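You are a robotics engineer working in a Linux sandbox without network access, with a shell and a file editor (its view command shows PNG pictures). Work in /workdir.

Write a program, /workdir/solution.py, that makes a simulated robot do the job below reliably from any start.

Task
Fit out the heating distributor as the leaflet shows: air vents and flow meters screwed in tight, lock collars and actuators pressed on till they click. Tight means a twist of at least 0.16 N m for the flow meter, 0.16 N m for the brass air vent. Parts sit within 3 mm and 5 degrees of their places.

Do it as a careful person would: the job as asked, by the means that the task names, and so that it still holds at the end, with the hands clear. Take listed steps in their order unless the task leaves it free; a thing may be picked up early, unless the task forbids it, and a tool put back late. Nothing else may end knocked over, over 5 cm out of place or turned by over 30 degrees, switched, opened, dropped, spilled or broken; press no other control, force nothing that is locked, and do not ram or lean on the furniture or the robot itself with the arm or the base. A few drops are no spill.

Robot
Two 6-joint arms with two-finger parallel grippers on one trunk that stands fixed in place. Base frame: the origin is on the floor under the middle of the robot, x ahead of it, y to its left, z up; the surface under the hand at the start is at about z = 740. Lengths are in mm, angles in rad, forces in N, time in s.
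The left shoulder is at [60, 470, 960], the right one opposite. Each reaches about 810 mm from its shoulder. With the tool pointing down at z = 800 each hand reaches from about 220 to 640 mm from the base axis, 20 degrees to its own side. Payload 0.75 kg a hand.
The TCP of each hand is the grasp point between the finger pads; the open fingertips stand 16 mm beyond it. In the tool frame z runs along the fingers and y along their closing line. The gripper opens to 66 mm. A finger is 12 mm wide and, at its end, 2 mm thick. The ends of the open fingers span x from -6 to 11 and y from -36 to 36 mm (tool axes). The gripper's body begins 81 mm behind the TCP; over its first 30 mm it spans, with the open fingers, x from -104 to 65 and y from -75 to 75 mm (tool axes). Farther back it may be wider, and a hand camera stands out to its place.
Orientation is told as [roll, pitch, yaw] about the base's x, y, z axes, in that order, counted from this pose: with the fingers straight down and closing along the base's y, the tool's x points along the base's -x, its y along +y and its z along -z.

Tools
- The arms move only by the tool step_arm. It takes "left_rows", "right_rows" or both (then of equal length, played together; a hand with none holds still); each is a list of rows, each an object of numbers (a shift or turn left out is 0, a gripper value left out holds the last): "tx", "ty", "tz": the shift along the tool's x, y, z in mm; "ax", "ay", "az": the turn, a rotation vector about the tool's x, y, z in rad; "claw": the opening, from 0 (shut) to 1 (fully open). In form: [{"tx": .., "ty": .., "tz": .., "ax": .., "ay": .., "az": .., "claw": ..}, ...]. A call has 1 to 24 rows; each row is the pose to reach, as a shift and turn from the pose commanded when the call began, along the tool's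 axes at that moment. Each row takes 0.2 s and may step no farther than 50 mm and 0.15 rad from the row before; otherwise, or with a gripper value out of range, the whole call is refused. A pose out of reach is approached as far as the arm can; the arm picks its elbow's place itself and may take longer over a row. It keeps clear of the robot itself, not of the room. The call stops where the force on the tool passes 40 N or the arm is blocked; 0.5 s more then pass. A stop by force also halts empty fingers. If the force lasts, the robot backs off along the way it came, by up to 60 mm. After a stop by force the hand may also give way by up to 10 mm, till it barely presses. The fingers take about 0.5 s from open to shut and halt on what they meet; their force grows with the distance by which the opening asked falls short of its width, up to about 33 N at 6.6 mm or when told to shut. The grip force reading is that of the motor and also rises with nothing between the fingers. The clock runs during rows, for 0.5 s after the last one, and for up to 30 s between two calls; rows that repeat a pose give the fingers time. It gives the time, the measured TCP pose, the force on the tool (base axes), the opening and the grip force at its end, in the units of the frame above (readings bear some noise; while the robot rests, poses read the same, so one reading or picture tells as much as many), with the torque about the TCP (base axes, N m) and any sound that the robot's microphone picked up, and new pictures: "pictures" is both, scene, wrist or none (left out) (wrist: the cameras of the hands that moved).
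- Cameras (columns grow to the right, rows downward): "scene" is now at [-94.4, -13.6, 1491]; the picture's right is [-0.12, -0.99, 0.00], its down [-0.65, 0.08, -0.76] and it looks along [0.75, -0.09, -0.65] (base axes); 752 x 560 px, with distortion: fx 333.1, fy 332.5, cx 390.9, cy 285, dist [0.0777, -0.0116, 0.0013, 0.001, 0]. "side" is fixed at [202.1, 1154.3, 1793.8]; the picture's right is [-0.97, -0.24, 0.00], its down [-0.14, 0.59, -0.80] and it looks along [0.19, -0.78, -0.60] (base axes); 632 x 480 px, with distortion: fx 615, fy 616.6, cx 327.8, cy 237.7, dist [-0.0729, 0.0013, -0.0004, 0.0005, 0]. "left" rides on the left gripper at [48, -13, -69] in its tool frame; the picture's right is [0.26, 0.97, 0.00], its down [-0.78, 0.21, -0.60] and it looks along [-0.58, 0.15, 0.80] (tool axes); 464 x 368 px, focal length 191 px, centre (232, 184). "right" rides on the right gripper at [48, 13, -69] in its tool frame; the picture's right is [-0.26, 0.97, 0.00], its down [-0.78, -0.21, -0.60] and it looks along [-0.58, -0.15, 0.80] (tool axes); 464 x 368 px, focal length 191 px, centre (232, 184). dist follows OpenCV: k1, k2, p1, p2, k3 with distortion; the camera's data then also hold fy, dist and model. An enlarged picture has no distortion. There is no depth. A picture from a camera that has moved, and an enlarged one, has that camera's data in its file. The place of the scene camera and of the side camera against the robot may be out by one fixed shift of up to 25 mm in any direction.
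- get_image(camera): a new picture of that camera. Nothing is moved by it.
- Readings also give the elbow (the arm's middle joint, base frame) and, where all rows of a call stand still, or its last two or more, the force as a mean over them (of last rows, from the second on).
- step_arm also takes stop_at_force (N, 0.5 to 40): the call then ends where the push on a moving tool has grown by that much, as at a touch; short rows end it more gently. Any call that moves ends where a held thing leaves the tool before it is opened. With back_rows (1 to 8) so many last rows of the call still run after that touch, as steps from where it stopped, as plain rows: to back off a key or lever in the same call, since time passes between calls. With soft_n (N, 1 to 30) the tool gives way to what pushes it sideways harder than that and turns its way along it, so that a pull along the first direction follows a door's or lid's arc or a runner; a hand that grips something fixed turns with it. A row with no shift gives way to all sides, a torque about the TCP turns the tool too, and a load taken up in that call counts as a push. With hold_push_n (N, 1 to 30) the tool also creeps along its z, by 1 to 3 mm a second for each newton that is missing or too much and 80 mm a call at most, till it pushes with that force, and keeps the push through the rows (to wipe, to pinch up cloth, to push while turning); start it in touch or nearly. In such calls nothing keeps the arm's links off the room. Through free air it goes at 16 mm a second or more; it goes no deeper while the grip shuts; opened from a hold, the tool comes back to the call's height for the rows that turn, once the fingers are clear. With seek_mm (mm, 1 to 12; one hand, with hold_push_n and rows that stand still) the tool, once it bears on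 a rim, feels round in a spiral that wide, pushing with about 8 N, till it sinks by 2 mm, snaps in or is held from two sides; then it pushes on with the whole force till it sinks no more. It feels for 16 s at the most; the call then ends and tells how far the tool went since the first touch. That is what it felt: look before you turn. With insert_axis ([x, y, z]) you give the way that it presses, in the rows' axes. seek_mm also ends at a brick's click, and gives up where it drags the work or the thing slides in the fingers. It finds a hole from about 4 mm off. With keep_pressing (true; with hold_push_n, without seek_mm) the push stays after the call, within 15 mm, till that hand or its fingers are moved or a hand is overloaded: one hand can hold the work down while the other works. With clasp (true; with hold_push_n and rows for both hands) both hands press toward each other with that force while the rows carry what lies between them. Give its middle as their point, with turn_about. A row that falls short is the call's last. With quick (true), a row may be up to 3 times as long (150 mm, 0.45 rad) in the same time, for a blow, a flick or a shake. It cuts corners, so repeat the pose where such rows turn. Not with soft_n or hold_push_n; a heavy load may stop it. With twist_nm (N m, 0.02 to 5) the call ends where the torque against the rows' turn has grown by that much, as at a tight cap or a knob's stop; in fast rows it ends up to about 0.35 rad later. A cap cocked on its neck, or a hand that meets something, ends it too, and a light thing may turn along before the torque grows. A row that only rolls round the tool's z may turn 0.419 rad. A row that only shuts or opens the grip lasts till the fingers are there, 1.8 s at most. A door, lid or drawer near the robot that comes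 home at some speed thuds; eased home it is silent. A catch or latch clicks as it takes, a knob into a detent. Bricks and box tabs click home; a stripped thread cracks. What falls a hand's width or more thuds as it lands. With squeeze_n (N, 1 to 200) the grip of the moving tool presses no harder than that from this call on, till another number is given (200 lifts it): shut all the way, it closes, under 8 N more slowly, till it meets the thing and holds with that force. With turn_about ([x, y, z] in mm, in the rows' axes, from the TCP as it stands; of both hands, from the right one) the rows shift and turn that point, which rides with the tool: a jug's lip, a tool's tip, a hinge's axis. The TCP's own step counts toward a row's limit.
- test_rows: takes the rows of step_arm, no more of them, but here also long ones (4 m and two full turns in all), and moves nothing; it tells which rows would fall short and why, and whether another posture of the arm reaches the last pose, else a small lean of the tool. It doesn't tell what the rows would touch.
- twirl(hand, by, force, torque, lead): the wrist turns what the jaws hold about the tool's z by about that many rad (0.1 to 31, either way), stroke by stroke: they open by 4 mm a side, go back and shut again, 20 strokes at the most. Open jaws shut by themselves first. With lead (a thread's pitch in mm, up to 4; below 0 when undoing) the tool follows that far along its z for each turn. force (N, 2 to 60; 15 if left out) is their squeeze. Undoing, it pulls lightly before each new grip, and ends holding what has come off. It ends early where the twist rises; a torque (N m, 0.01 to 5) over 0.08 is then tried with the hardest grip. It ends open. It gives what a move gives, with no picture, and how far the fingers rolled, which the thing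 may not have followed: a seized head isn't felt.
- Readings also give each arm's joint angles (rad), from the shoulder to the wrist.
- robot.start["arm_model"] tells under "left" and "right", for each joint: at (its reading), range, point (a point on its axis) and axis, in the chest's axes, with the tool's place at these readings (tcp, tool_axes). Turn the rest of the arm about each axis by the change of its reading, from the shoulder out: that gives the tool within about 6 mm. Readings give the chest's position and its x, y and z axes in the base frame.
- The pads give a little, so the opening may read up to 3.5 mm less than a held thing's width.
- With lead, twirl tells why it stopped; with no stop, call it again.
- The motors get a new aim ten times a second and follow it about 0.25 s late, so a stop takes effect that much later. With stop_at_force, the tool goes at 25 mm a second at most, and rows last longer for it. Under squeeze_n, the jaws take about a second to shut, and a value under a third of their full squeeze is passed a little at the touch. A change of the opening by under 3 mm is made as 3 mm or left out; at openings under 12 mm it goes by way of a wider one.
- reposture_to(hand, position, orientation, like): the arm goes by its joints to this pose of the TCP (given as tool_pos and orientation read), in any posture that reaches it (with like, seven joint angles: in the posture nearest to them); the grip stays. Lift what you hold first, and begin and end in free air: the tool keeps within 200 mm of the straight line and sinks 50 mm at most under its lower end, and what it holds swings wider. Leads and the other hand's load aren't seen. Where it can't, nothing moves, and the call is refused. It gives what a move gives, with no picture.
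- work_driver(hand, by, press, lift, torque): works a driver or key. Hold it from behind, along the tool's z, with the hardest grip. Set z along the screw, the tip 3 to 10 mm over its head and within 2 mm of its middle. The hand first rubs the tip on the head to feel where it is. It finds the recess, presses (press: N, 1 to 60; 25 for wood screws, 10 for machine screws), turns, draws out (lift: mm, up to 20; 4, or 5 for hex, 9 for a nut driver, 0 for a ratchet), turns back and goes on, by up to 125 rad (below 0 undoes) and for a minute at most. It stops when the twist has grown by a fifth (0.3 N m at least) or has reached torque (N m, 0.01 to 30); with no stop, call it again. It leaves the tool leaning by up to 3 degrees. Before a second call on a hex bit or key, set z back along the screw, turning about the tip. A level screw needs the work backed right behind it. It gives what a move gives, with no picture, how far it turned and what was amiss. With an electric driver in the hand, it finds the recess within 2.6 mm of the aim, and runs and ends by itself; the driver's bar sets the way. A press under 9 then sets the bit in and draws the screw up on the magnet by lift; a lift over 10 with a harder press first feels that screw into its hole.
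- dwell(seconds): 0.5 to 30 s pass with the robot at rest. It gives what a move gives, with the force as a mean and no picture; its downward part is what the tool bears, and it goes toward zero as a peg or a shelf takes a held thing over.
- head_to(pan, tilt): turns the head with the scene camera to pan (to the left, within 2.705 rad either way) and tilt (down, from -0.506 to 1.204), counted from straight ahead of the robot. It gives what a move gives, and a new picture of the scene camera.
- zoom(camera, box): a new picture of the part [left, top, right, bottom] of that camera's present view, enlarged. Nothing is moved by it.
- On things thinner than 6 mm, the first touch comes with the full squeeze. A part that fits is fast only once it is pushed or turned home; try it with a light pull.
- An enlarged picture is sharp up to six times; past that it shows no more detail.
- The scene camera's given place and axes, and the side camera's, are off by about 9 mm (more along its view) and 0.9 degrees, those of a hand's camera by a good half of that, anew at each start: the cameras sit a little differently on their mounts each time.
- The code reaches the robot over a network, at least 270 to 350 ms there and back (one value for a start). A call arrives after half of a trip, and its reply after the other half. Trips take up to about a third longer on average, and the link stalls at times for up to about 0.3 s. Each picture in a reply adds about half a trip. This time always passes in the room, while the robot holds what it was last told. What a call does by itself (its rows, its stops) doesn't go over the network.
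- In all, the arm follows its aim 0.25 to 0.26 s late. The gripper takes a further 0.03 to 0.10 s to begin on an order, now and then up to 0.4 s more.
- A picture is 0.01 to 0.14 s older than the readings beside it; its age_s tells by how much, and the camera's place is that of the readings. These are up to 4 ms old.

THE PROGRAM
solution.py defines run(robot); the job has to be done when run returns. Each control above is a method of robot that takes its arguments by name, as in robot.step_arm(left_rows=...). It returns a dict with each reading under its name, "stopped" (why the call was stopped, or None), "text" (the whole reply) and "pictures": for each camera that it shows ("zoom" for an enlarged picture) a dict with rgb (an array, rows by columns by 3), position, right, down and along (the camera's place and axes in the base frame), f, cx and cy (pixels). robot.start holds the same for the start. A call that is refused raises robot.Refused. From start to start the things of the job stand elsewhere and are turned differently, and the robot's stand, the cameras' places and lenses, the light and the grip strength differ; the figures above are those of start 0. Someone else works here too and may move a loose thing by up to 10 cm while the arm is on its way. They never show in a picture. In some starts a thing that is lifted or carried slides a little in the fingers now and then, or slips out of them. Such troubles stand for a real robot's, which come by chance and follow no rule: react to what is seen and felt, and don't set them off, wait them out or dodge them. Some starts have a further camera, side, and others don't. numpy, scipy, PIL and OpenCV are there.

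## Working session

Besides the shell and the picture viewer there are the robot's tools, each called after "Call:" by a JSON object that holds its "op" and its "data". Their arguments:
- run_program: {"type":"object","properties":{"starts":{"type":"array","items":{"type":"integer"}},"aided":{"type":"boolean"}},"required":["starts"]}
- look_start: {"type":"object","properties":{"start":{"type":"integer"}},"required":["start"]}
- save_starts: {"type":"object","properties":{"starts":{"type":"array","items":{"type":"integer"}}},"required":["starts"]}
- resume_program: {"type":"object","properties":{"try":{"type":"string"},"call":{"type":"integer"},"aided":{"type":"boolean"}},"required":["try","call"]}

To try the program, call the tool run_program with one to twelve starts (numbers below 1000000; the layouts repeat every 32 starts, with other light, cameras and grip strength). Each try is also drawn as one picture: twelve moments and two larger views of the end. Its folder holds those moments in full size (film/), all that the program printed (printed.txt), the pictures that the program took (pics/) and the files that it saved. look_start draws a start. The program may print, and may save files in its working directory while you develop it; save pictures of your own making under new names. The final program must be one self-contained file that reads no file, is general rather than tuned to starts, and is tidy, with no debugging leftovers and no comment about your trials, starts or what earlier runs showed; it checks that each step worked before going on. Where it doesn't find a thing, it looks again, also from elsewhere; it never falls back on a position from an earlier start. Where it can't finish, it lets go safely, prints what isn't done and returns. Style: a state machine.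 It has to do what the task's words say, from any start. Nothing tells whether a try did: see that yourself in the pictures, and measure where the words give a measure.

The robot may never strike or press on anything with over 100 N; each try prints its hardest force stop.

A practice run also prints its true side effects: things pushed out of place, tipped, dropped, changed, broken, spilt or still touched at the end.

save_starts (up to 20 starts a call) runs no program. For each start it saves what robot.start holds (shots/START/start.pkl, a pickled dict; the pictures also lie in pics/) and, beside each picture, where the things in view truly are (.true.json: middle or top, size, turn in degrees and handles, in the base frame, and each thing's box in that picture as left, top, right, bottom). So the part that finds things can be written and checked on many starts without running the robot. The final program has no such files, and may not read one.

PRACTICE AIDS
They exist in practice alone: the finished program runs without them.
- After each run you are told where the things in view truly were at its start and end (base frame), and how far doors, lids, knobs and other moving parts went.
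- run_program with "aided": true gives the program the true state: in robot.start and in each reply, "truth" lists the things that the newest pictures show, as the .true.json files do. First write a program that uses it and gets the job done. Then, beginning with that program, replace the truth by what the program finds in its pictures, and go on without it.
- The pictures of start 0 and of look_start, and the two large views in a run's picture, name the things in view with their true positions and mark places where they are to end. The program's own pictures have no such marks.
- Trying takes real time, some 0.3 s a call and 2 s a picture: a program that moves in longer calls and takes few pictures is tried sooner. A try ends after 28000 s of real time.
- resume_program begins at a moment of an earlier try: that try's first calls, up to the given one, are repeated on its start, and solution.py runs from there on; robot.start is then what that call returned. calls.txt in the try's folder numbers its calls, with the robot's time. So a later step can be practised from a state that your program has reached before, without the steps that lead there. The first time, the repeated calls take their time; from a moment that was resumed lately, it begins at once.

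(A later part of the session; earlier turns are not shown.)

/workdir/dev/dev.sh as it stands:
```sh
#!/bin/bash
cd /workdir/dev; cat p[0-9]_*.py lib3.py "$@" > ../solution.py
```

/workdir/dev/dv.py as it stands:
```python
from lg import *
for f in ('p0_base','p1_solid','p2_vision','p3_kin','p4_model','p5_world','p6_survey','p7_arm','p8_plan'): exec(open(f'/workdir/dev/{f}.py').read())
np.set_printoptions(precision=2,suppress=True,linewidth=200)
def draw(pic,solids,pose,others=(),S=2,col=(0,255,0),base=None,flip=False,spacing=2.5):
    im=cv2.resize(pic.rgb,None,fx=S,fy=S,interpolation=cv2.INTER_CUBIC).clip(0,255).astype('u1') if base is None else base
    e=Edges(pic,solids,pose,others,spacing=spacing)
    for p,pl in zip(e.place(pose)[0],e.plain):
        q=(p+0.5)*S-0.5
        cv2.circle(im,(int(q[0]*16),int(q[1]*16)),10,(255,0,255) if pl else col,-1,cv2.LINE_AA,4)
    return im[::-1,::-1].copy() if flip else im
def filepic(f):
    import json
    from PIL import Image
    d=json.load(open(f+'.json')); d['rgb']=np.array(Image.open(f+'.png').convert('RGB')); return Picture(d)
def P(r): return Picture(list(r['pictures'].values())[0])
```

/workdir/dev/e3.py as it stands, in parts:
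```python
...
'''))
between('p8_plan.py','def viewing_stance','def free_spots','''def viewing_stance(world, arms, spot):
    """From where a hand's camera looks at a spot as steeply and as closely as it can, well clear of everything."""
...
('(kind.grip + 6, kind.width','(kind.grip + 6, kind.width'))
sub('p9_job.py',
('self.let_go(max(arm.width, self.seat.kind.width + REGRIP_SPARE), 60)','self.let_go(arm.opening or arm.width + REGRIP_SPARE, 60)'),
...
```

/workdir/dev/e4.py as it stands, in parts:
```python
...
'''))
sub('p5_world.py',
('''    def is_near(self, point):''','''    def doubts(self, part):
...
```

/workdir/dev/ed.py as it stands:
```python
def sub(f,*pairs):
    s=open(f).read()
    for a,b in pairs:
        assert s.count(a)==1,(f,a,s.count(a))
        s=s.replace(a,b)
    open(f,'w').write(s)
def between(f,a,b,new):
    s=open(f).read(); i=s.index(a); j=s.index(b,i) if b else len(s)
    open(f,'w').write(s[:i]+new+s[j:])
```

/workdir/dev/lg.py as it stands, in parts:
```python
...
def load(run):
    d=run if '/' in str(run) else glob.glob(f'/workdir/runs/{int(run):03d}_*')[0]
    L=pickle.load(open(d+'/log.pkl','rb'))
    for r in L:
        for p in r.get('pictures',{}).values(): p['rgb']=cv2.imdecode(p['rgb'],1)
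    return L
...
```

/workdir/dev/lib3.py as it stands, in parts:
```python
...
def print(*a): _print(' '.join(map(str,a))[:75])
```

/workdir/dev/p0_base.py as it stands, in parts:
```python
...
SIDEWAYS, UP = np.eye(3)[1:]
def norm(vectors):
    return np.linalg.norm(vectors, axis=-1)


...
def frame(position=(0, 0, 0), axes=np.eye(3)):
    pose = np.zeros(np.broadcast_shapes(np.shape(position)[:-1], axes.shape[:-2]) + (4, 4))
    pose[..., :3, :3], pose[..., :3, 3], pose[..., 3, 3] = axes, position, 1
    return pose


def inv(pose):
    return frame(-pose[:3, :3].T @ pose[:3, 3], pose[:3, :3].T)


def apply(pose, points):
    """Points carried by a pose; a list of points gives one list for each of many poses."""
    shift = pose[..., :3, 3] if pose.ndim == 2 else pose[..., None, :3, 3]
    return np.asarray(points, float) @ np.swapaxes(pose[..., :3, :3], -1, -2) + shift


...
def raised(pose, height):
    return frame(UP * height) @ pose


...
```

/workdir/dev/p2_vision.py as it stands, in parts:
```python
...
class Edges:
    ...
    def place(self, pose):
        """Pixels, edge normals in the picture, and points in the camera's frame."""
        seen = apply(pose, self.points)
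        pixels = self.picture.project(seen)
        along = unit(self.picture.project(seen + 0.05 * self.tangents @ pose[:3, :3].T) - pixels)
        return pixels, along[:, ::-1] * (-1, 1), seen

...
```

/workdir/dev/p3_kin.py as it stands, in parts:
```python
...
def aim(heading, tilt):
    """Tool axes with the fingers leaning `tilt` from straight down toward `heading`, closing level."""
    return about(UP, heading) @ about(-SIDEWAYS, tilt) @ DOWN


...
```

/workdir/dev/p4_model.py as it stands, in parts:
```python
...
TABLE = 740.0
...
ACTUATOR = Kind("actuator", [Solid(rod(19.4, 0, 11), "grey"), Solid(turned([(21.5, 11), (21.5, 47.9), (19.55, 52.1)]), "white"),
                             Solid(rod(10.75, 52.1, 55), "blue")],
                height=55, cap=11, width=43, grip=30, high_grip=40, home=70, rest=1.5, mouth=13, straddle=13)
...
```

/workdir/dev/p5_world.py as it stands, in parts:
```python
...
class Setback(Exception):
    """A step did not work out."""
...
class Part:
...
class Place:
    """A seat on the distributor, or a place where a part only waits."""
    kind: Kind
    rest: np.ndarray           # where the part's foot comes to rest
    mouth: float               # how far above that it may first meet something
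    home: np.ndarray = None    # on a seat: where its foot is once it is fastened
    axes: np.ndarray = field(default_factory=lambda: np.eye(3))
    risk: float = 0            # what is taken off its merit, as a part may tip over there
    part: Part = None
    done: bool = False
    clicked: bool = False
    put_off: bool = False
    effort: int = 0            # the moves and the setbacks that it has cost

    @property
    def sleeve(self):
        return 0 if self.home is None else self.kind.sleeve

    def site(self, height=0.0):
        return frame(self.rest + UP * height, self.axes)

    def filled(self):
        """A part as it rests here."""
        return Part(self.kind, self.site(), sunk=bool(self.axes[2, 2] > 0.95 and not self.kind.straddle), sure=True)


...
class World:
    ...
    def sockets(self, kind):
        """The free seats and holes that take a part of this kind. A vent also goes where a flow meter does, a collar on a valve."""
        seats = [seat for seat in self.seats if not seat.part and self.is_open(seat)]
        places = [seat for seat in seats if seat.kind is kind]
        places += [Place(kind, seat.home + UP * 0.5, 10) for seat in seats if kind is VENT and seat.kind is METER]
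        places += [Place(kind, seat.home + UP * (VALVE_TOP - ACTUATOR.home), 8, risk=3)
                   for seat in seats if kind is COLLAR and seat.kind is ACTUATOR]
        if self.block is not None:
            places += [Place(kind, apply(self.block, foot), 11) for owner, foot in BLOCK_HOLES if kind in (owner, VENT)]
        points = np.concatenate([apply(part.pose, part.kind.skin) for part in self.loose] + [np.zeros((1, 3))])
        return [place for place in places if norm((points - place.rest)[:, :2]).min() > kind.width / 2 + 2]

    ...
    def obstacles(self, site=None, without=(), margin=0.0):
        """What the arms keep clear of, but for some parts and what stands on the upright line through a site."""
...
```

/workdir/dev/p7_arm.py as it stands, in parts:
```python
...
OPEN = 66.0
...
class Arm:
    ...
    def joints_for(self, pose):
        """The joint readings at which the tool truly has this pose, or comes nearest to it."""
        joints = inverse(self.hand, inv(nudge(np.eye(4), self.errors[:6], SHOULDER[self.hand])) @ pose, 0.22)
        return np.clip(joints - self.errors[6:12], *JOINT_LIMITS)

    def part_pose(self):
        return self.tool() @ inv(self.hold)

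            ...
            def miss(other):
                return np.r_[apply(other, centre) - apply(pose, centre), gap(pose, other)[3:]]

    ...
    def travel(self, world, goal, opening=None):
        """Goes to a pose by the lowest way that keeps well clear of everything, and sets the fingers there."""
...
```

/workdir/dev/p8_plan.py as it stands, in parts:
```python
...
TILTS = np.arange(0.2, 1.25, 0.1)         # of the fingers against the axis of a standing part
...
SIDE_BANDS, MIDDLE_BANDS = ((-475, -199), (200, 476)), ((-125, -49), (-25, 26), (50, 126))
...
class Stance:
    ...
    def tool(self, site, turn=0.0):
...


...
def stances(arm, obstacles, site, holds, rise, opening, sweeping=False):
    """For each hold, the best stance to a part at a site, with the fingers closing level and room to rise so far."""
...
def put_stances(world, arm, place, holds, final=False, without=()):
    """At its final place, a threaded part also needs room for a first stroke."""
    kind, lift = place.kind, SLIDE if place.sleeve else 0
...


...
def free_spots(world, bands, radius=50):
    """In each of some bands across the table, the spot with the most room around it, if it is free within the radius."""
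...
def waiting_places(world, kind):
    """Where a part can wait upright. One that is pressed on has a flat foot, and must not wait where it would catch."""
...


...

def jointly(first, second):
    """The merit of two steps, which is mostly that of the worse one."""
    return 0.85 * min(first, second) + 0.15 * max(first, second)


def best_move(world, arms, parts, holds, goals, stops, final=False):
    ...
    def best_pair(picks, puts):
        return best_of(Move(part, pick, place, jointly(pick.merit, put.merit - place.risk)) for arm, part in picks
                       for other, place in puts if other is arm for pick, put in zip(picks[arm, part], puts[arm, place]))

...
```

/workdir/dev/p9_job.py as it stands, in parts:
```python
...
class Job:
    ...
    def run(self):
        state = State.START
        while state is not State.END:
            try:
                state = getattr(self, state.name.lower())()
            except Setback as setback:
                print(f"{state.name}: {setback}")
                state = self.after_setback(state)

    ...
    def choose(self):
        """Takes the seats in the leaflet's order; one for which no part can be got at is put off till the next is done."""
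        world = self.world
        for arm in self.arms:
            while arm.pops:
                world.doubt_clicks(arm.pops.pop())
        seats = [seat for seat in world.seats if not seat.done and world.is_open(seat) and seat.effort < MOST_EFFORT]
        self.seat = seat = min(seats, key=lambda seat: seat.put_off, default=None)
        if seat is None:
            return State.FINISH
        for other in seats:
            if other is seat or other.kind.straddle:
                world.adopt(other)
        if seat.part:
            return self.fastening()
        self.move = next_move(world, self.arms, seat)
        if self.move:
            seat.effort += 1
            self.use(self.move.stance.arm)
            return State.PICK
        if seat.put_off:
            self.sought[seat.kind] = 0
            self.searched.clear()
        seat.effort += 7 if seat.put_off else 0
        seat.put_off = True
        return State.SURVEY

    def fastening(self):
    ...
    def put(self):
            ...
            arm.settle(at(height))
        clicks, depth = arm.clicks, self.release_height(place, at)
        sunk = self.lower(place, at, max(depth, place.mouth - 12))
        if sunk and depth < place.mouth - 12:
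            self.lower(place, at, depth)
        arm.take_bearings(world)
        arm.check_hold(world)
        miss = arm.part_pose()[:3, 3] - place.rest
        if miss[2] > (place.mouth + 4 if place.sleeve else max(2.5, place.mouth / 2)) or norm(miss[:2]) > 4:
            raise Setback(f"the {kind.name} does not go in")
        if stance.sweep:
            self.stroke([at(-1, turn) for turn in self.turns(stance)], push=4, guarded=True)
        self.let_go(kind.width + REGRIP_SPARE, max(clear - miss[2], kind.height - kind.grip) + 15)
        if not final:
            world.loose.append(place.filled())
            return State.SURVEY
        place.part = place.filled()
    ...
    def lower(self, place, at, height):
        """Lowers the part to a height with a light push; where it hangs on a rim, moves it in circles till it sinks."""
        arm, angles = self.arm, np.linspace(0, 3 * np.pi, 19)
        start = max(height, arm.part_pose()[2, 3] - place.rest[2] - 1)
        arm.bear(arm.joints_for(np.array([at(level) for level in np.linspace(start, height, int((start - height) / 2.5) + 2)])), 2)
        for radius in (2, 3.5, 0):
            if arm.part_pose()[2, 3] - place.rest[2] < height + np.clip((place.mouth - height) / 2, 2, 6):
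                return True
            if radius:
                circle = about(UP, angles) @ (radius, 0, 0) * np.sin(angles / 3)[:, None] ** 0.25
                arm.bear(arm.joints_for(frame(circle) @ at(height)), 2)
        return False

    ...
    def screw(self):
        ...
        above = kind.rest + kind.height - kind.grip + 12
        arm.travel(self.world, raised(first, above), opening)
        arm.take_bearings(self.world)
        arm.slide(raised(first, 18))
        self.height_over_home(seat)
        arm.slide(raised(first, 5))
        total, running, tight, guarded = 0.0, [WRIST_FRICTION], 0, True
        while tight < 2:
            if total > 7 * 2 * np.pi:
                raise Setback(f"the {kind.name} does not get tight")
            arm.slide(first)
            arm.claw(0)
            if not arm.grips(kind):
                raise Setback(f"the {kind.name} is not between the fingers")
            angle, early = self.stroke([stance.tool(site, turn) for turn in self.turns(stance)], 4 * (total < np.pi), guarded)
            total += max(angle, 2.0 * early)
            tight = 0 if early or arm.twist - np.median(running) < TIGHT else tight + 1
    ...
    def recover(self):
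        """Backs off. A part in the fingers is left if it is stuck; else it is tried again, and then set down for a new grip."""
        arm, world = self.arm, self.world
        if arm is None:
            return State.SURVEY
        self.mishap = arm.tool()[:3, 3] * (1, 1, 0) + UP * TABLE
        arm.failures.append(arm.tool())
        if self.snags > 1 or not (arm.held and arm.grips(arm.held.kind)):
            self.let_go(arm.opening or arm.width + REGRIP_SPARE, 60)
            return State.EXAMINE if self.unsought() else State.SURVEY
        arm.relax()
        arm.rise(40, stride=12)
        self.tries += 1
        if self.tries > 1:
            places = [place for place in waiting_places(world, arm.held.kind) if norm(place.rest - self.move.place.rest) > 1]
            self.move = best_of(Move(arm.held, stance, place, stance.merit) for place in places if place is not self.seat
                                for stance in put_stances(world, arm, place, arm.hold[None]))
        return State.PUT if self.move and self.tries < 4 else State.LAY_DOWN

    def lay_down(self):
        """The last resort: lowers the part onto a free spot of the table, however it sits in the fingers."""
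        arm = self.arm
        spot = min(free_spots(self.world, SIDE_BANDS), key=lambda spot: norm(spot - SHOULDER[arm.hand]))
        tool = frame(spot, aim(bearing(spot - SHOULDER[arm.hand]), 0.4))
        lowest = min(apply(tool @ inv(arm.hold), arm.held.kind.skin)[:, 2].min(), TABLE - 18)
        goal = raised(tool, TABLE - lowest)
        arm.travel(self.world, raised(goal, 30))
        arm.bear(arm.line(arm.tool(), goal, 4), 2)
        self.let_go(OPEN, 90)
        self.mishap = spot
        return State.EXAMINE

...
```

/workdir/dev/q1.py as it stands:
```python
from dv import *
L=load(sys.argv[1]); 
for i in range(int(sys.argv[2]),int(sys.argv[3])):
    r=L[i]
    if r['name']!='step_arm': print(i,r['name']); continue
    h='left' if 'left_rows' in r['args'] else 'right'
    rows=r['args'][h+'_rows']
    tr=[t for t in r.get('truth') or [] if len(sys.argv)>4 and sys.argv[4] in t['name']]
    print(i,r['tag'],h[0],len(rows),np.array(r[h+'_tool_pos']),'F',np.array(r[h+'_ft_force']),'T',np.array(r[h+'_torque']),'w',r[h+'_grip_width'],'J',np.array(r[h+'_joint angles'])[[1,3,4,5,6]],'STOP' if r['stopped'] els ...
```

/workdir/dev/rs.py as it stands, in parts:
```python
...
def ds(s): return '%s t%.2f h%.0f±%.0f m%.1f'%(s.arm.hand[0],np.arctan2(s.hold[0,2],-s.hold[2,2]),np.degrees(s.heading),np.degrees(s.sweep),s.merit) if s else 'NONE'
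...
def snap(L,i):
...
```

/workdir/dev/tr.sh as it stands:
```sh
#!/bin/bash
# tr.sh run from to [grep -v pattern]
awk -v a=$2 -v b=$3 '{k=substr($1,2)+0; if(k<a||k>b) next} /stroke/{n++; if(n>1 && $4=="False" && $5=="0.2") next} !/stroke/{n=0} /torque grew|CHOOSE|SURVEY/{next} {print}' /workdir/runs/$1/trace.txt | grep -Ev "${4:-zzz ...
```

```bash
cd /workdir/dev; ./tr.sh 026_start34 1521 1556; python3 q1.py /workdir/runs/026_start34 1545 1556;  python3 q1.py /workdir/runs/026_start34 1594 1602
```

```text
[1521] loose act[400 362] col*[583 -2] act[512 338] block True
[1521] move actuator [512.5 337.5 740. ] l t0.50 h-65±0 m8.5 -> [527.7 2.7 811.5] 8.5
[1521] PICK t=3101 cpu=512
[1524] find 0.46 n127 [-0.1 -0.5 -1.2] TRUE d[-0.1 0.1 0. ] tilt 0
[1527] find 0.47 n155 [ 0.6 -0.8 0.5] TRUE d[-0. 0.7 1.2] tilt 0
[1530] closed 41.7 F[-5. -0.9 5.2] Tz 0.18
[1533] hold 0.53 w 41.7 tip [ 1.6 0.1 29. ] tilt [ 0. -0.3] TRUE d[ 0.3 -0.1 0.5] tilt 0
[1533] PUT t=3147 cpu=514
[1536] bearings True 0.36 n655 [0.4 1. 1. ]
[1537] hold 0.47 w 41.7 tip [ 2.1 0.1 29. ] tilt [ 0.6 -5.6] TRUE d[ 1. -3.5 -3.2] tilt 6
[1540] settled [ 0.8 -1.6 5. ]
[1541] bearings True 0.32 n673 [-0.3 0.2 0.5]
[1542] hold 0.41 w 41.7 tip [ 3.9 -0. 29.3] tilt [ 2.7 -25.4] TRUE d[ 2.7 -13.7 -14. ] tilt 26
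[1544] SETBACK the left hand has met something
[1544] RECOVER t=3166 cpu=517
[1547] PUT t=3170 cpu=517
[1547] SETBACK there is no room for the actuator as it sits in the fingers
[1547] RECOVER t=3170 cpu=517
[1549] LAY_DOWN t=3174 cpu=517
[1554] EXAMINE t=3187 cpu=517
1545 recover l 2 [500.1  12.5 873.7] F [-7.4  4.4  7.4] T [ 0.13 -0.07  0.27] w 41.7 J [ 0.77  1.39  1.5   0.71 -1.93]  
1546 recover l 4 [498.7  14.  890.5] F [ 0.7 -1.7 -7.7] T [ 0.06 -0.09  0.24] w 41.7 J [ 0.74  1.36  1.39  0.74 -1.79]  
1547 recover l 3 [502.5  12.5 914.1] F [11.6 -7.1 -5.8] T [-0.05  0.07 -0.28] w 41.7 J [ 0.7   1.37  1.4   0.72 -1.8 ]  
1548 recover l 2 [502.4  12.7 914.2] F [-0.9  0.2 -3.2] T [-0.01 -0.07  0.21] w 41.7 J [ 0.7   1.37  1.4   0.72 -1.8 ]  
1549 recover l 4 [501.5  12.6 954.4] F [ 0.1 -0.8 -6.1] T [ 0.04 -0.11  0.26] w 41.7 J [ 0.64  1.34  1.31  0.74 -1.67]  
1550 lay_down l 23 [486.2 338.8 825.7] F [ 1.  -1.   2.4] T [ 0.1   0.2  -0.01] w 41.7 J [ 0.33  2.06 -0.    0.3   0.04]  
1551 lay_down l 1 [485.9 339.  821.4] F [-6.5  1.1  2. ] T [ 0.01  0.03 -0.01] w 41.7 J [ 0.34  2.05 -0.01  0.3   0.02]  
1552 lay_down l 8 [485.1 338.9 790.7] F [ 1.8 -0.3  3.4] T [0.06 0.22 0.01] w 41.7 J [ 0.42  2.07 -0.01  0.21  0.03]  
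1553 lay_down l 2 [484.6 337.3 790.7] F [ 0.2 -1.3 -1.9] T [0.1  0.22 0.  ] w 65.8 J [0.42 2.07 0.01 0.21 0.01]  
1554 lay_down l 8 [486.2 340.8 884. ] F [ 0.9 -0.6 -6.1] T [-0.07 -0.22 -0.01] w 65.8 J [ 0.2   2.01 -0.02  0.48  0.03]  
1555 examine l 8 [459.6 352.7 890.3] F [-0.2  0.1 -5.8] T [-0.09 -0.22 -0.02] w 65.8 J [ 0.19  1.94  0.    0.77 -0.05]  
1594 recover l 4 [487.3   6.  906.8] F [ 0.2 -0.2 -5.9] T [-0.14 -0.04 -0.2 ] w 42.0 J [ 0.6   1.44 -0.75  0.36  0.95]  
1595 recover l 3 [489.2   1.4 930.9] F [ 1.4 -0.6 -6.8] T [-0.13 -0.07 -0.17] w 42.0 J [ 0.57  1.43 -0.77  0.36  0.95]  
1596 lay_down l 24 [361.  365.5 929.2] F [0.4 1.2 3.6] T [0.03 0.26 0.05] w 42.0 J [-0.28  2.4   0.02  0.56  0.01]  
1597 lay_down l 4 [362.8 363.2 830.5] F [ 0.9 -0.4  4.3] T [ 0.09  0.19 -0.05] w 42.0 J [ 0.02  2.53  0.04  0.14 -0.01]  
1598 lay_down l 1 [358.  363.1 823.3] F [ 1.6 -0.2  4.9] T [ 0.09  0.28 -0.01] w 42.0 J [ 0.04  2.54 -0.04  0.12  0.06]  
1599 lay_down l 8 [354.5 362.3 796.6] F [0.1 0.5 4.7] T [0.09 0.3  0.03] w 42.0 J [ 0.14  2.56  0.03  0.01 -0.01]  
1600 recover l 2 [354.8 362.1 796.7] F [ 2.9 -0.3  1. ] T [0.12 0.29 0.01] w 42.0 J [ 0.14  2.56  0.05  0.01 -0.03]  
1601 recover l 4 [352.6 363.2 836.2] F [-0.3 -0.3 -9.4] T [-0.06 -0.2   0.03] w 42.0 J [-0.02  2.54  0.05  0.19 -0.03]  
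```

```bash
cd /workdir/dev; export OMP_NUM_THREADS=1 OPENBLAS_NUM_THREADS=1; python3 - <<'E'
from rs import *
L=load('/workdir/runs/026_start34')
for i in (1542,1589):
    w,arms=snap(L,i); arm=arms[0]
    hold=L[i]['est'][5]; print(hold, np.degrees(np.arcsin(hold[2,1])))
    for pl in waiting_places(w,ACTUATOR):
        print(pl.rest, ds(put_stances(w,arm,pl,hold[None])[0]))
E
```

```text
[[-0.47  0.01  0.88 -5.68]
 [-0.01  1.   -0.01  0.21]
 [-0.88 -0.02 -0.47 41.21]
 [ 0.    0.    0.    1.  ]] -0.9099813471662074
[ 400.  -337.5  740. ] l t1.08 h-180±0 m-inf
[512.5 337.5 740. ] l t1.08 h-180±0 m-inf
[ 462.5 -125.   740. ] l t1.08 h-180±0 m-inf
[475.  25. 740.] l t1.08 h-180±0 m-inf
[475.  75. 740.] l t1.08 h-180±0 m-inf
[[-0.67  0.01  0.74 -3.97]
 [-0.01  1.   -0.01  0.27]
 [-0.74 -0.01 -0.67 42.49]
 [ 0.    0.    0.    1.  ]] -0.7689071538852927
[ 400.  -337.5  740. ] l t0.84 h-180±0 m-inf
[387.5 362.5 740. ] l t0.84 h-180±0 m-inf
[ 462.5 -125.   740. ] l t0.84 h-180±0 m-inf
[475.  25. 740.] l t0.84 h-180±0 m-inf
[475.  75. 740.] l t0.84 h-180±0 m-inf
```

```bash
cd /workdir/dev; ./tr.sh 026_start66 0 260 'bearings|hold|settled|stroke|find' | head -70; ./tr.sh 026_start98 485 500; ./tr.sh 026_start98 915 930
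```

```text
[0] START t=0 cpu=3
[14] dist [558.6 15.4] leaflet [314.5 49.4]
[14] CALIBRATE t=22 cpu=22
[42] loose ven[ 502 -296] ven[ 511 -227] met[ 565 -330] met[ 574 -271] met[ 582 -212] col[732 200] col[586 326] col[655 379] act[557 259] block True
[42] LOOK_AROUND t=106 cpu=42
[46] anyhow actuator [559. 85.] 90 0.00 at [512. 11. 839.] tilt 0 az -137 TRUE d[ 55.5 158.7 -72.1] tilt 0
[49] anyhow actuator [559. -15.] 90 0.00 at [512. -42. 839.] tilt 0 az 27 TRUE d[ 55. 210.9 -72.1] tilt 0
[56] anyhow actuator [540. 0.] 90 0.06 at [576. -37. 761.] tilt 89 az 104 TRUE d[ -9.3 206.6 5.5] tilt 0
[63] anyhow actuator [660. 0.] 90 0.04 at [585. -24. 768.] tilt 178 az 102 TRUE d[-18. 192.9 -0.9] tilt 0
[70] anyhow actuator [ 540. -120.] 90 0.16 at [ 535. -147. 762.] tilt 90 az 82 TRUE d[ 32.1 316.4 5.2] tilt 0
[77] anyhow actuator [540. 120.] 90 0.59 at [567. 169. 766.] tilt 0 az -173 TRUE d[0.4 0.8 0.7] tilt 0
[78] anyhow actuator [567. 169.] 16 0.56 at [566. 169. 765.] tilt 0 az -165 TRUE d[0.6 0.6 2.1] tilt 0
[85] anyhow actuator [420. 0.] 90 0.10 at [442. 85. 761.] tilt 91 az -8 TRUE d[125.2 83.9 5.6] tilt 0
[88] anyhow actuator [ 660. -120.] 90 0.03 at [ 623. -198. 761.] tilt 90 az 1 TRUE d[-55.5 367.2 5.6] tilt 0
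[95] anyhow actuator [660. 120.] 90 0.16 at [705. 164. 762.] tilt 88 az -88 TRUE d[-137.5 5.9 5.2] tilt 0
[102] anyhow actuator [ 420. -120.] 90 0.07 at [ 449. -205. 762.] tilt 93 az 177 TRUE d[117.8 374.4 5.3] tilt 0
[109] anyhow actuator [420. 120.] 90 0.07 at [450. 159. 762.] tilt 90 az -4 TRUE d[116.8 10.5 5.5] tilt 0
[113] anyhow actuator [540. 240.] 90 0.08 at [513. 308. 761.] tilt 92 az -30 TRUE d[-26. 11.5 5.7] tilt 0
[119] anyhow actuator [300. 0.] 90 0.00
[126] anyhow actuator [660. 240.] 90 0.04 at [624. 299. 761.] tilt 90 az 149 TRUE d[-65.2 -38.6 5.5] tilt 0
[133] anyhow actuator [ 420. -240.] 90 0.06 at [ 441. -198. 761.] tilt 93 az 179 TRUE d[126.4 367.5 5.6] tilt 0
[139] anyhow actuator [420. 240.] 90 0.08 at [453. 190. 762.] tilt 86 az -5 TRUE d[114. -20.4 5.5] tilt 0
[145] anyhow actuator [ 300. -120.] 90 0.17 at [ 230. -122. 766.] tilt 179 az -129 TRUE d[336.6 291.7 0.6] tilt 0
[146] anyhow actuator [ 230. -122.] 16 0.10 at [ 216. -129. 762.] tilt 93 az 89 TRUE d[350.9 298.6 5.4] tilt 0
[153] anyhow actuator [300. 120.] 90 0.00
[160] anyhow actuator [ 300. -240.] 90 0.12 at [ 335. -184. 768.] tilt 178 az -129 TRUE d[232.1 353.2 -0.8] tilt 0
[166] anyhow actuator [300. 240.] 90 0.10 at [213. 219. 761.] tilt 91 az 12 TRUE d[273.5 100.7 5.9] tilt 0
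[169] anyhow actuator [540. 360.] 90 0.58 at [487. 320. 767.] tilt 0 az 178 TRUE d[-0.3 -0.1 0.3] tilt 0
[170] anyhow actuator [487. 320.] 16 0.56 at [486. 320. 765.] tilt 0 az -152 TRUE d[ 0.9 -0.6 1.5] tilt 0
[170] move actuator [566.6 168.8 737.4] l t0.20 h0±0 m8.2 -> [375. 375. 740.] 8.0
[170] PICK t=464 cpu=87
[179] closed 41.4 F[-6.8 5. 3.3] Tz -0.01
[183] PUT t=492 cpu=89
[193] lower True [-0.2 -0.3 -0.5] to 0.0 F[ 1.7 -0.6 3.7] Tz -0.07
[201] loose act[486 320] act[375 375] ven[ 501 -296] ven[ 511 -227] met[ 565 -330] met[ 573 -271] met[ 582 -211] col[732 200] col[655 379] col[586 326
[201] LOOK_AROUND t=520 cpu=96
[205] anyhow actuator [598. 178.] 90 0.04 at [682. 173. 761.] tilt 87 az 65 TRUE d[-202.6 63.3 5.8] tilt 0
[208] anyhow actuator [597. 136.] 90 0.05 at [677. 168. 761.] tilt 89 az 76 TRUE d[-198.1 69. 5.6] tilt 0
[211] anyhow actuator [497. 203.] 90 0.56 at [480. 236. 768.] tilt 0 az 168 TRUE d[-0.5 0.4 -0.6] tilt 0
[212] anyhow actuator [480. 236.] 16 0.53 at [480. 236. 769.] tilt 1 az 168 TRUE d[-1. 0.9 -1.6] tilt 0
[215] move air vent [ 511. -226.6 751. ] r t0.80 h-30±0 m7.8 -> [608.6 15.3 811. ] 7.6
[215] PICK t=565 cpu=109
[225] closed 31.5 F[1.7 1.9 5.9] Tz -0.21
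[228] PUT t=585 cpu=110
[237] lower True [ 0.7 -0.3 -0.3] to 0.0 F[5. 4.2 5.2] Tz -0.02
[246] loose act[486 320] act[375 375] act[481 236] ven[609 15] ven[ 501 -296] met[ 565 -330] met[ 573 -271] met[ 582 -211] col[732 200] col[655 379] c
[246] move air vent [608.6 15.3 811. ] l t0.70 h-40±0 m8.6 -> [509. 137.3 816. ] 7.5
[246] PICK t=614 cpu=115
[256] closed 31.5 F[ 7.1 -5.2 6.8] Tz -0.02
[260] PUT t=639 cpu=117
[486] hold 0.52 w 24.3 tip [-0.4 0. 16.2] tilt [-2.5 0.3] TRUE d[-2.1 1. 1.4] tilt 1
[486] PUT t=1105 cpu=138
[489] bearings True 0.43 n605 [ 0.2 -0.2 3. ]
[490] hold 0.55 w 24.3 tip [-0.4 0.1 16.3] tilt [-0.3 -0.2] TRUE d[-1. -0.9 2. ] tilt 1
[492] settled [ 0.5 0.9 -1.9]
[493] bearings True 0.41 n637 [-0.4 -0.1 -1.5]
[494] hold 0.53 w 24.3 tip [-0.6 0.1 16.3] tilt [-0.1 -0.1] TRUE d[-1.2 -1. 0.5] tilt 2
[495] settled [-0.8 1.7 3.9]
[497] >> stopped in row 18 (right hand): the force on the tool passed its limit at 40 N (the readings are from after th 
[497] SETBACK the right arm was stopped: stopped in row 18 (right hand): the force on the tool passed its limit at 40 N (the readings are from after t
[497] RECOVER t=1126 cpu=140
[499] PUT t=1129 cpu=140
[917] bearings True 0.33 n830 [-0.2 0.2 -0.3]
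[918] hold 0.54 w 24.3 tip [ 0.2 0.1 16.2] tilt [0.2 0.3] TRUE d[-1.2 -1.1 1.1] tilt 1
[919] settled [ 0. -0.4 3.2]
[920] bearings True 0.34 n826 [-0.1 -0.1 0.3]
[921] hold 0.54 w 24.3 tip [ 0.2 0. 16.3] tilt [ 0.1 -0.1] TRUE d[-0.9 -0.5 0.6] tilt 1
[924] settled [-0.9 0.3 -1.5]
[926] >> stopped in row 10 (right hand): the force on the tool passed its limit at 40 N (the readings are from after th 
[926] SETBACK the right arm was stopped: stopped in row 10 (right hand): the force on the tool passed its limit at 40 N (the readings are from after t
[926] RECOVER t=1809 cpu=167
[928] PUT t=1812 cpu=167
```

```bash
cd /workdir/dev; export OMP_NUM_THREADS=1 OPENBLAS_NUM_THREADS=1; python3 - <<'E'
from rs import *
for run,i0 in (('026_start66',1303),('026_start75',1219),('026_start98',1467),('026_start107',1499),('026_start34',1228),('026_start34',1283),('024_start34',1218),('024_start34',1299),('026_start43',1243),('026_start43',1314),('026_start43',1622)):
    L=load('/workdir/runs/'+run)
    j=next(k for k in range(i0+5,i0+60) if L[k]['tag']=='survey')
    k=max(i for i in range(i0,j) if 'est' in L[i])
    w,arms=snap(L,k); P=L[k]['est'][2]
    m=min((P[:3,3]-s.home-UP*13 for s in w.seats if s.kind is ACTUATOR),key=norm)
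    print(run,i0,m,round(norm(m[:2]),2))
E
```

```text
026_start66 1303 [-0.27  0.34 -0.66] 0.43
026_start75 1219 [-0.25  0.73 -0.25] 0.77
026_start98 1467 [-0.03  0.17 -0.53] 0.17
026_start107 1499 [ 0.12  0.48 -0.29] 0.49
026_start34 1228 [1.35 2.25 0.35] 2.62
026_start34 1283 [ 0.18 -0.11 -1.08] 0.21
024_start34 1218 [ 1.82 -0.01 -0.46] 1.82
024_start34 1299 [-0.08  0.52 -0.41] 0.53
026_start43 1243 [ 0.62 -1.79 -0.1 ] 1.9
026_start43 1314 [-0.25 -1.7   0.3 ] 1.72
026_start43 1622 [-1.02 -1.42  0.37] 1.75
```

```bash
cd /workdir/dev; mkdir -p bak4; cp p[0-9]_*.py bak4/; python3 - <<'E'
from ed import *
sub('p5_world.py',
 ("    risk: float = 0            # what is taken off its merit, as a part may tip over there\n","    perch: bool = False        # a part tips off it unless it is well centred\n"),
 ("8, risk=3)","8, perch=True)"))
sub('p8_plan.py',
 ("put.merit - place.risk))","put.merit - 3 * place.perch))"),
 ("def jointly(",'''def landing_pose(world, arm):
    """The tool's pose with the part in the fingers on a free spot of the table, as nearly upright as there is room for."""
    tools = frame(axes=aim(0, TILTS))
    parts = tools @ inv(arm.hold)
    holds = frame(UP * -apply(parts, arm.held.kind.skin)[..., 2].min(1)[:, None]) @ tools
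    options = [(stance.merit - 10 * np.arccos(part[2, 2]), stance.tool(frame(spot))) for spot in free_spots(world, SIDE_BANDS, 40)
               for stance, part in zip(stances(arm, world.obstacles(), frame(spot), holds, 30, OPEN), parts) if stance.merit > -np.inf]
    if not options:
        raise Setback(f"there is no room to set the {arm.held.kind.name} down")
    return max(options, key=lambda option: option[0])[1]


def jointly('''))
sub('p9_job.py',
 ("""        if seat.put_off:
            self.sought[seat.kind] = 0
            self.searched.clear()
        seat.effort += 7 if seat.put_off else 0
        seat.put_off = True
""","""        if seat.put_off:
            self.sought[seat.kind] = 0
            self.searched.clear()
            for other in seats:
                other.effort += 10 * (other.kind is seat.kind)
        seat.put_off = True
"""),
 ("or norm(miss[:2]) > 4:","or norm(miss[:2]) > (1.2 if place.perch else 4):"),
 ('''"""Lowers the part to a height with a light push; where it hangs on a rim, moves it in circles till it sinks."""''',
  '''"""Lowers the part to a height with a light push. On a rim or a perch, moves it in circles till it sinks."""'''),
 ("""            if arm.part_pose()[2, 3] - place.rest[2] < height + np.clip((place.mouth - height) / 2, 2, 6):
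                return True
""","""            sunk = arm.part_pose()[2, 3] - place.rest[2] < height + np.clip((place.mouth - height) / 2, 2, 6)
            if sunk and not (place.perch and radius == 2):
                return True
"""),
 ("total > 7 * 2 * np.pi","total > 10 * 2 * np.pi"),
 ("        if self.tries > 1:\n","        if self.tries > 1 and self.move:\n"))
between('p9_job.py','        arm = self.arm\n        spot = min(free_spots','        arm.travel(self.world, raised(goal, 30))',"        arm, goal = self.arm, landing_pose(self.world, self.arm)\n")
sub('p9_job.py',("        self.mishap = spot\n","        self.mishap = goal[:3, 3] * (1, 1, 0) + UP * TABLE\n"))
E
cat ed.py; sed -n '/def lay_down/,/def finish/p' p9_job.py
```

```text
def sub(f,*pairs):
    s=open(f).read()
    for a,b in pairs:
        assert s.count(a)==1,(f,a,s.count(a))
        s=s.replace(a,b)
    open(f,'w').write(s)
def between(f,a,b,new):
    s=open(f).read(); i=s.index(a); j=s.index(b,i) if b else len(s)
    open(f,'w').write(s[:i]+new+s[j:])
    def lay_down(self):
        """The last resort: lowers the part onto a free spot of the table, however it sits in the fingers."""
        arm, goal = self.arm, landing_pose(self.world, self.arm)
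        arm.travel(self.world, raised(goal, 30))
        arm.bear(arm.line(arm.tool(), goal, 4), 2)
        self.let_go(OPEN, 90)
        self.mishap = goal[:3, 3] * (1, 1, 0) + UP * TABLE
        return State.EXAMINE

    def finish(self):
```

```bash
cd /workdir/dev; python3 - <<'E'
from ed import *
sub('p9_job.py',("except Setback as setback:","except (Setback, self.robot.Refused) as setback:"))
E
export OMP_NUM_THREADS=1 OPENBLAS_NUM_THREADS=1; python3 - <<'E'
from rs import *
L=load('/workdir/runs/026_start34')
for i in (1542,1589):
    w,arms=snap(L,i); arm=arms[0]
    arm.hold=L[i]['est'][5]; arm.held=Part(ACTUATOR,np.eye(4))
    T=landing_pose(w,arm); P=T@inv(arm.hold)
    print(T[:3,3],np.degrees(np.arccos(P[2,2])),apply(P,ACTUATOR.skin)[:,2].min(),arm.joints_for(T))
E
./dev.sh
```

```text
[512.5  337.5  785.08] 10.520407606116407 740.0000000000001 [ 0.06 -0.62  1.48 -0.93  1.17  2.37]
[387.5 362.5 786.8] 13.636835955225374 740.0 [ 0.03 -1.06  2.2  -1.1   0.62  2.4 ]
```

Call:
{"op": "run_program", "data": {"starts": [34,43,130,139,50,51,35,36], "aided": true}}

```text
start 34: the program ran to its end; ended at 3088 s after 1625 calls; force stops 0; side effects: none; picture: runs/027_start34/film.png
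truly, at the start (base frame, mm): brass air vent middle [493.0, -302.0, 787.0], turned 82.0 degrees; brass air vent middle [502.0, -232.0, 787.0], turned 82.0 degrees; flow meter middle [557.0, -336.0, 788.0], turned 82.0 degrees; flow meter middle [565.0, -276.0, 788.0], turned 82.0 degrees; flow meter middle [573.0, -217.0, 788.0], turned 82.0 degrees; red lock collar middle [723.0, 195.0, 753.0], turned 70.0 degrees; red lock collar middle [577.0, 321.0, 753.0], turned 113.0 degrees; red lock collar middle [646.0, 374.0, 753.0], turned 94.0 degrees; white valve actuator middle [558.0, 164.0, 767.0], turned 117.0 degrees; white valve actuator middle [549.0, 255.0, 767.0], turned 102.0 degrees; white valve actuator middle [477.0, 314.0, 767.0], turned 81.0 degrees; leaflet middle [310.0, 42.0, 873.0], turned 85.0 degrees; drilled wooden block middle [531.0, -272.0, 751.0], turned 82.0 degrees
truly, at the end (base frame, mm): brass air vent middle [600.0, 132.0, 847.0], turned -93.0 degrees; brass air vent middle [500.0, 132.0, 847.0], turned 113.0 degrees; flow meter middle [600.0, -45.0, 848.0], turned 169.0 degrees; flow meter middle [600.0, 10.0, 848.0], turned 170.0 degrees; flow meter middle [600.0, 65.0, 848.0], turned 177.0 degrees; red lock collar middle [600.0, 65.0, 830.0], turned 79.0 degrees; red lock collar middle [600.0, 10.0, 830.0], turned -150.0 degrees; red lock collar middle [600.0, -45.0, 830.0], turned 41.0 degrees; white valve actuator middle [500.0, 65.0, 838.0], turned 26.0 degrees; white valve actuator middle [500.0, -45.0, 838.0], turned 112.0 degrees; white valve actuator middle [500.0, 10.0, 838.0], turned 99.0 degrees
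PUT: the lock collar does not go in
PUT: the lock collar does not go in
PUT: the lock collar does not go in
All parts are fitted.

start 43: the program ran to its end; ended at 3490 s after 1916 calls; force stops 2, the hardest at 40 N; side effects: none; picture: runs/027_start43/film.png
truly, at the start (base frame, mm): brass air vent middle [531.0, -291.0, 787.0], turned 95.0 degrees; brass air vent middle [525.0, -221.0, 787.0], turned 95.0 degrees; flow meter middle [600.0, -310.0, 788.0], turned 95.0 degrees; flow meter middle [595.0, -251.0, 788.0], turned 95.0 degrees; flow meter middle [591.0, -191.0, 788.0], turned 95.0 degrees; red lock collar middle [693.0, 252.0, 753.0], turned 93.0 degrees; red lock collar middle [678.0, 325.0, 753.0], turned 124.0 degrees; red lock collar middle [726.0, 388.0, 753.0], turned 58.0 degrees; white valve actuator middle [406.0, 214.0, 767.0], turned 68.0 degrees; white valve actuator middle [552.0, 255.0, 767.0], turned 92.0 degrees; white valve actuator middle [452.0, 330.0, 767.0], turned 114.0 degrees; leaflet middle [281.0, -92.0, 873.0], turned 89.0 degrees
truly, at the end (base frame, mm): brass air vent middle [500.0, 132.0, 847.0], turned 44.0 degrees; brass air vent middle [600.0, 132.0, 847.0], turned 69.0 degrees; flow meter middle [600.0, 10.0, 848.0], turned 90.0 degrees; flow meter middle [600.0, -45.0, 848.0], turned 99.0 degrees; flow meter middle [600.0, 65.0, 848.0], turned -160.0 degrees; red lock collar middle [600.0, -45.0, 830.0], turned 58.0 degrees; red lock collar middle [600.0, 10.0, 830.0], turned 174.0 degrees; red lock collar middle [600.0, 65.0, 853.0], turned 112.0 degrees; white valve actuator middle [500.0, 10.0, 838.0], turned 18.0 degrees; white valve actuator middle [500.0, -45.0,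 838.0], turned 31.0 degrees; white valve actuator middle [500.0, 65.0, 838.0], turned 105.0 degrees
PUT: the right arm was stopped: stopped in row 6 (right hand): the force on
PICK: the lock collar is not where it was seen
PUT: the left hand has met something
PRESS: the left hand has met something
PRESS: the left hand has met something
PRESS: the left hand has met something
PRESS: the left hand has met something
PRESS: the left hand has met something
PRESS: the lock collar is not to be seen on its seat
PICK: the left arm was stopped: stopped in row 2 (left hand): the force on 
PRESS: the left hand has met something
PRESS: the left hand has met something
PRESS: the lock collar is not to be seen on its seat
PRESS: the lock collar is not to be seen on its seat
PRESS: the left hand has met something
PRESS: the lock collar is not to be seen on its seat
Not done: lock collar

start 130: the program ran to its end; ended at 2938 s after 1552 calls; force stops 1, the hardest at 40 N; side effects: none; picture: runs/027_start130/film.png
truly, at the start (base frame, mm): brass air vent middle [493.0, -302.0, 787.0], turned 82.0 degrees; brass air vent middle [502.0, -232.0, 787.0], turned 82.0 degrees; flow meter middle [557.0, -336.0, 788.0], turned 82.0 degrees; flow meter middle [565.0, -276.0, 788.0], turned 82.0 degrees; flow meter middle [573.0, -217.0, 788.0], turned 82.0 degrees; red lock collar middle [723.0, 195.0, 753.0], turned 70.0 degrees; red lock collar middle [577.0, 321.0, 753.0], turned 113.0 degrees; red lock collar middle [646.0, 374.0, 753.0], turned 94.0 degrees; white valve actuator middle [558.0, 164.0, 767.0], turned 117.0 degrees; white valve actuator middle [549.0, 255.0, 767.0], turned 102.0 degrees; white valve actuator middle [477.0, 314.0,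 767.0], turned 81.0 degrees
truly, at the end (base frame, mm): brass air vent middle [600.0, 132.0, 847.0], turned -98.0 degrees; brass air vent middle [500.0, 132.0, 847.0], turned 132.0 degrees; flow meter middle [600.0, -45.0, 848.0], turned 173.0 degrees; flow meter middle [600.0, 10.0, 848.0], turned 177.0 degrees; flow meter middle [600.0, 65.0, 848.0], turned -179.0 degrees; red lock collar middle [600.0, 65.0, 830.0], turned 79.0 degrees; red lock collar middle [600.0, 10.0, 830.0], turned -179.0 degrees; red lock collar middle [600.0, -45.0, 830.0], turned 19.0 degrees; white valve actuator middle [500.0, 65.0, 838.0], turned 156.0 degrees; white valve actuator middle [500.0, -45.0, 838.0], turned 112.0 degrees; white valve actuator middle [500.0, 10.0, 838.0], turned 103.0 degrees
All parts are fitted.

start 139: the program ran to its end; ended at 2862 s after 1577 calls; force stops 7, the hardest at 40 N; side effects: none; picture: runs/027_start139/film.png
truly, at the start (base frame, mm): brass air vent middle [531.0, -291.0, 787.0], turned 95.0 degrees; brass air vent middle [525.0, -221.0, 787.0], turned 95.0 degrees; flow meter middle [600.0, -310.0, 788.0], turned 95.0 degrees; flow meter middle [595.0, -251.0, 788.0], turned 95.0 degrees; flow meter middle [591.0, -191.0, 788.0], turned 95.0 degrees; red lock collar middle [693.0, 252.0, 753.0], turned 93.0 degrees; red lock collar middle [678.0, 325.0, 753.0], turned 124.0 degrees; red lock collar middle [726.0, 388.0, 753.0], turned 58.0 degrees; white valve actuator middle [406.0, 214.0, 767.0], turned 68.0 degrees; white valve actuator middle [552.0, 255.0, 767.0], turned 92.0 degrees; white valve actuator middle [452.0, 330.0, 767.0], turned 114.0 degrees
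truly, at the end (base frame, mm): brass air vent middle [600.0, 132.0, 847.0], turned 70.0 degrees; brass air vent middle [500.0, 132.0, 847.0], turned 140.0 degrees; flow meter middle [600.0, 65.0, 848.0], turned 120.0 degrees; flow meter middle [600.0, 10.0, 848.0], turned 83.0 degrees; flow meter middle [600.0, -45.0, 848.0], turned 94.0 degrees; red lock collar middle [600.0, -45.0, 830.0], turned 38.0 degrees; red lock collar middle [600.0, 65.0, 830.0], turned 146.0 degrees; red lock collar middle [600.0, 10.0, 830.0], turned 93.0 degrees; white valve actuator middle [500.0, 10.0, 838.0], turned 103.0 degrees; white valve actuator middle [500.0, -45.0, 838.0], turned 100.0 degrees; white valve actuator middle [500.0, 65.0, 838.0], turned 104.0 degrees
PUT: the lock collar does not go in
PICK: the actuator is not where it was seen
All parts are fitted.

start 50: the program ran to its end; ended at 2084 s after 1054 calls; force stops 0; side effects: none; picture: runs/027_start50/film.png
truly, at the start (base frame, mm): brass air vent middle [491.0, 327.0, 787.0], turned -59.0 degrees; brass air vent middle [527.0, 267.0, 787.0], turned -59.0 degrees; flow meter middle [420.0, 313.0, 788.0], turned -59.0 degrees; flow meter middle [450.0, 262.0, 788.0], turned -59.0 degrees; flow meter middle [481.0, 210.0, 788.0], turned -59.0 degrees; red lock collar middle [413.0, -115.0, 753.0], turned -79.0 degrees; red lock collar middle [458.0, -247.0, 753.0], turned -109.0 degrees; red lock collar middle [391.0, -293.0, 753.0], turned -100.0 degrees; white valve actuator middle [561.0, -186.0, 767.0], turned -82.0 degrees; white valve actuator middle [609.0, -256.0, 767.0], turned -83.0 degrees; white valve actuator middle [598.0, -375.0, 767.0], turned -56.0 degrees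; drilled wooden block middle [480.0, 279.0, 751.0], turned -59.0 degrees
truly, at the end (base frame, mm): brass air vent middle [500.0, -132.0, 847.0], turned -10.0 degrees; brass air vent middle [600.0, -132.0, 847.0], turned -14.0 degrees; flow meter middle [500.0, -10.0, 848.0], turned 0.0 degrees; flow meter middle [500.0, 45.0, 848.0], turned 5.0 degrees; flow meter middle [500.0, -65.0, 848.0], turned -118.0 degrees; red lock collar middle [500.0, 45.0, 830.0], turned -65.0 degrees; red lock collar middle [500.0, -10.0, 830.0], turned -129.0 degrees; red lock collar middle [500.0, -65.0, 830.0], turned -30.0 degrees; white valve actuator middle [600.0, -10.0, 838.0], turned -100.0 degrees; white valve actuator middle [600.0, 45.0, 838.0], turned -92.0 degrees; white valve actuator middle [600.0, -65.0, 838.0], turned 55.0 degrees
All parts are fitted.

start 51: the program ran to its end; ended at 2183 s after 1077 calls; force stops 0; side effects: none; picture: runs/027_start51/film.png
truly, at the start (base frame, mm): brass air vent middle [519.0, 271.0, 787.0], turned -113.0 degrees; brass air vent middle [492.0, 206.0, 787.0], turned -113.0 degrees; flow meter middle [466.0, 320.0, 788.0], turned -113.0 degrees; flow meter middle [442.0, 265.0, 788.0], turned -113.0 degrees; flow meter middle [419.0, 209.0, 788.0], turned -113.0 degrees; red lock collar middle [415.0, -145.0, 753.0], turned -83.0 degrees; red lock collar middle [467.0, -265.0, 753.0], turned -87.0 degrees; red lock collar middle [618.0, -426.0, 753.0], turned -59.0 degrees; white valve actuator middle [596.0, -221.0, 767.0], turned -78.0 degrees; white valve actuator middle [625.0, -323.0, 767.0], turned -98.0 degrees; white valve actuator middle [517.0, -458.0, 767.0], turned -77.0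 degrees; drilled wooden block middle [474.0, 251.0, 751.0], turned -113.0 degrees
truly, at the end (base frame, mm): brass air vent middle [500.0, -132.0, 847.0], turned -57.0 degrees; brass air vent middle [600.0, -132.0, 847.0], turned -98.0 degrees; flow meter middle [500.0, -10.0, 848.0], turned -73.0 degrees; flow meter middle [500.0, 45.0, 848.0], turned -128.0 degrees; flow meter middle [500.0, -65.0, 848.0], turned -158.0 degrees; red lock collar middle [500.0, 45.0, 830.0], turned -20.0 degrees; red lock collar middle [500.0, -65.0, 830.0], turned -21.0 degrees; red lock collar middle [500.0, -10.0, 830.0], turned -8.0 degrees; white valve actuator middle [600.0, 45.0, 838.0], turned -57.0 degrees; white valve actuator middle [600.0, -10.0, 838.0], turned -28.0 degrees; white valve actuator middle [600.0, -65.0, 838.0], turned 52.0 degrees
All parts are fitted.

start 35: the program ran to its end; ended at 2125 s after 1078 calls; force stops 0; side effects: none; picture: runs/027_start35/film.png
truly, at the start (base frame, mm): brass air vent middle [486.0, 299.0, 787.0], turned -122.0 degrees; brass air vent middle [449.0, 240.0, 787.0], turned -122.0 degrees; flow meter middle [443.0, 356.0, 788.0], turned -122.0 degrees; flow meter middle [410.0, 306.0, 788.0], turned -122.0 degrees; flow meter middle [378.0, 255.0, 788.0], turned -122.0 degrees; red lock collar middle [409.0, -261.0, 753.0], turned -87.0 degrees; red lock collar middle [463.0, -283.0, 753.0], turned -99.0 degrees; red lock collar middle [509.0, -366.0, 753.0], turned -76.0 degrees; white valve actuator middle [589.0, -198.0, 767.0], turned -86.0 degrees; white valve actuator middle [580.0, -308.0, 767.0], turned -91.0 degrees; white valve actuator middle [668.0, -337.0, 767.0],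 turned -79.0 degrees; drilled wooden block middle [439.0, 287.0, 751.0], turned -122.0 degrees
truly, at the end (base frame, mm): brass air vent middle [600.0, -132.0, 847.0], turned -68.0 degrees; brass air vent middle [500.0, -132.0, 847.0], turned -52.0 degrees; flow meter middle [500.0, -65.0, 848.0], turned -68.0 degrees; flow meter middle [500.0, -10.0, 848.0], turned -58.0 degrees; flow meter middle [500.0, 45.0, 848.0], turned -49.0 degrees; red lock collar middle [500.0, -65.0, 830.0], turned -21.0 degrees; red lock collar middle [500.0, -10.0, 830.0], turned -28.0 degrees; red lock collar middle [500.0, 45.0, 830.0], turned 20.0 degrees; white valve actuator middle [600.0, -10.0, 838.0], turned -91.0 degrees; white valve actuator middle [600.0, -65.0, 838.0], turned 10.0 degrees; white valve actuator middle [600.0, 45.0, 838.0], turned -40.0 degrees; drilled wooden block middle [440.0, 289.0, 751.0], turned -123.0 degrees
All parts are fitted.

start 36: the program ran to its end; ended at 2111 s after 1078 calls; force stops 0; side effects: none; picture: runs/027_start36/film.png
truly, at the start (base frame, mm): brass air vent middle [487.0, 316.0, 787.0], turned -114.0 degrees; brass air vent middle [459.0, 252.0, 787.0], turned -114.0 degrees; flow meter middle [435.0, 367.0, 788.0], turned -114.0 degrees; flow meter middle [411.0, 312.0, 788.0], turned -114.0 degrees; flow meter middle [387.0, 257.0, 788.0], turned -114.0 degrees; red lock collar middle [456.0, -196.0, 753.0], turned -83.0 degrees; red lock collar middle [363.0, -232.0, 753.0], turned -124.0 degrees; red lock collar middle [413.0, -296.0, 753.0], turned -98.0 degrees; white valve actuator middle [643.0, -287.0, 767.0], turned -59.0 degrees; white valve actuator middle [554.0, -347.0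, 767.0], turned -92.0 degrees; white valve actuator middle [703.0, -358.0, 767.0], turned -97.0 degrees; drilled wooden block middle [442.0, 298.0, 751.0], turned -114.0 degrees
truly, at the end (base frame, mm): brass air vent middle [500.0, -132.0, 847.0], turned -144.0 degrees; brass air vent middle [600.0, -132.0, 847.0], turned -133.0 degrees; flow meter middle [500.0, 45.0, 848.0], turned -161.0 degrees; flow meter middle [500.0, -10.0, 848.0], turned -154.0 degrees; flow meter middle [500.0, -65.0, 848.0], turned -173.0 degrees; red lock collar middle [500.0, 45.0, 830.0], turned -105.0 degrees; red lock collar middle [500.0, -65.0, 830.0], turned -163.0 degrees; red lock collar middle [500.0, -10.0, 830.0], turned -125.0 degrees; white valve actuator middle [600.0, -10.0, 838.0], turned 10.0 degrees; white valve actuator middle [600.0, -65.0, 838.0], turned -62.0 degrees; white valve actuator middle [600.0, 45.0, 838.0], turned -7.0 degrees; drilled wooden block middle [444.0, 296.0, 751.0], turned -114.0 degrees
All parts are fitted.
```

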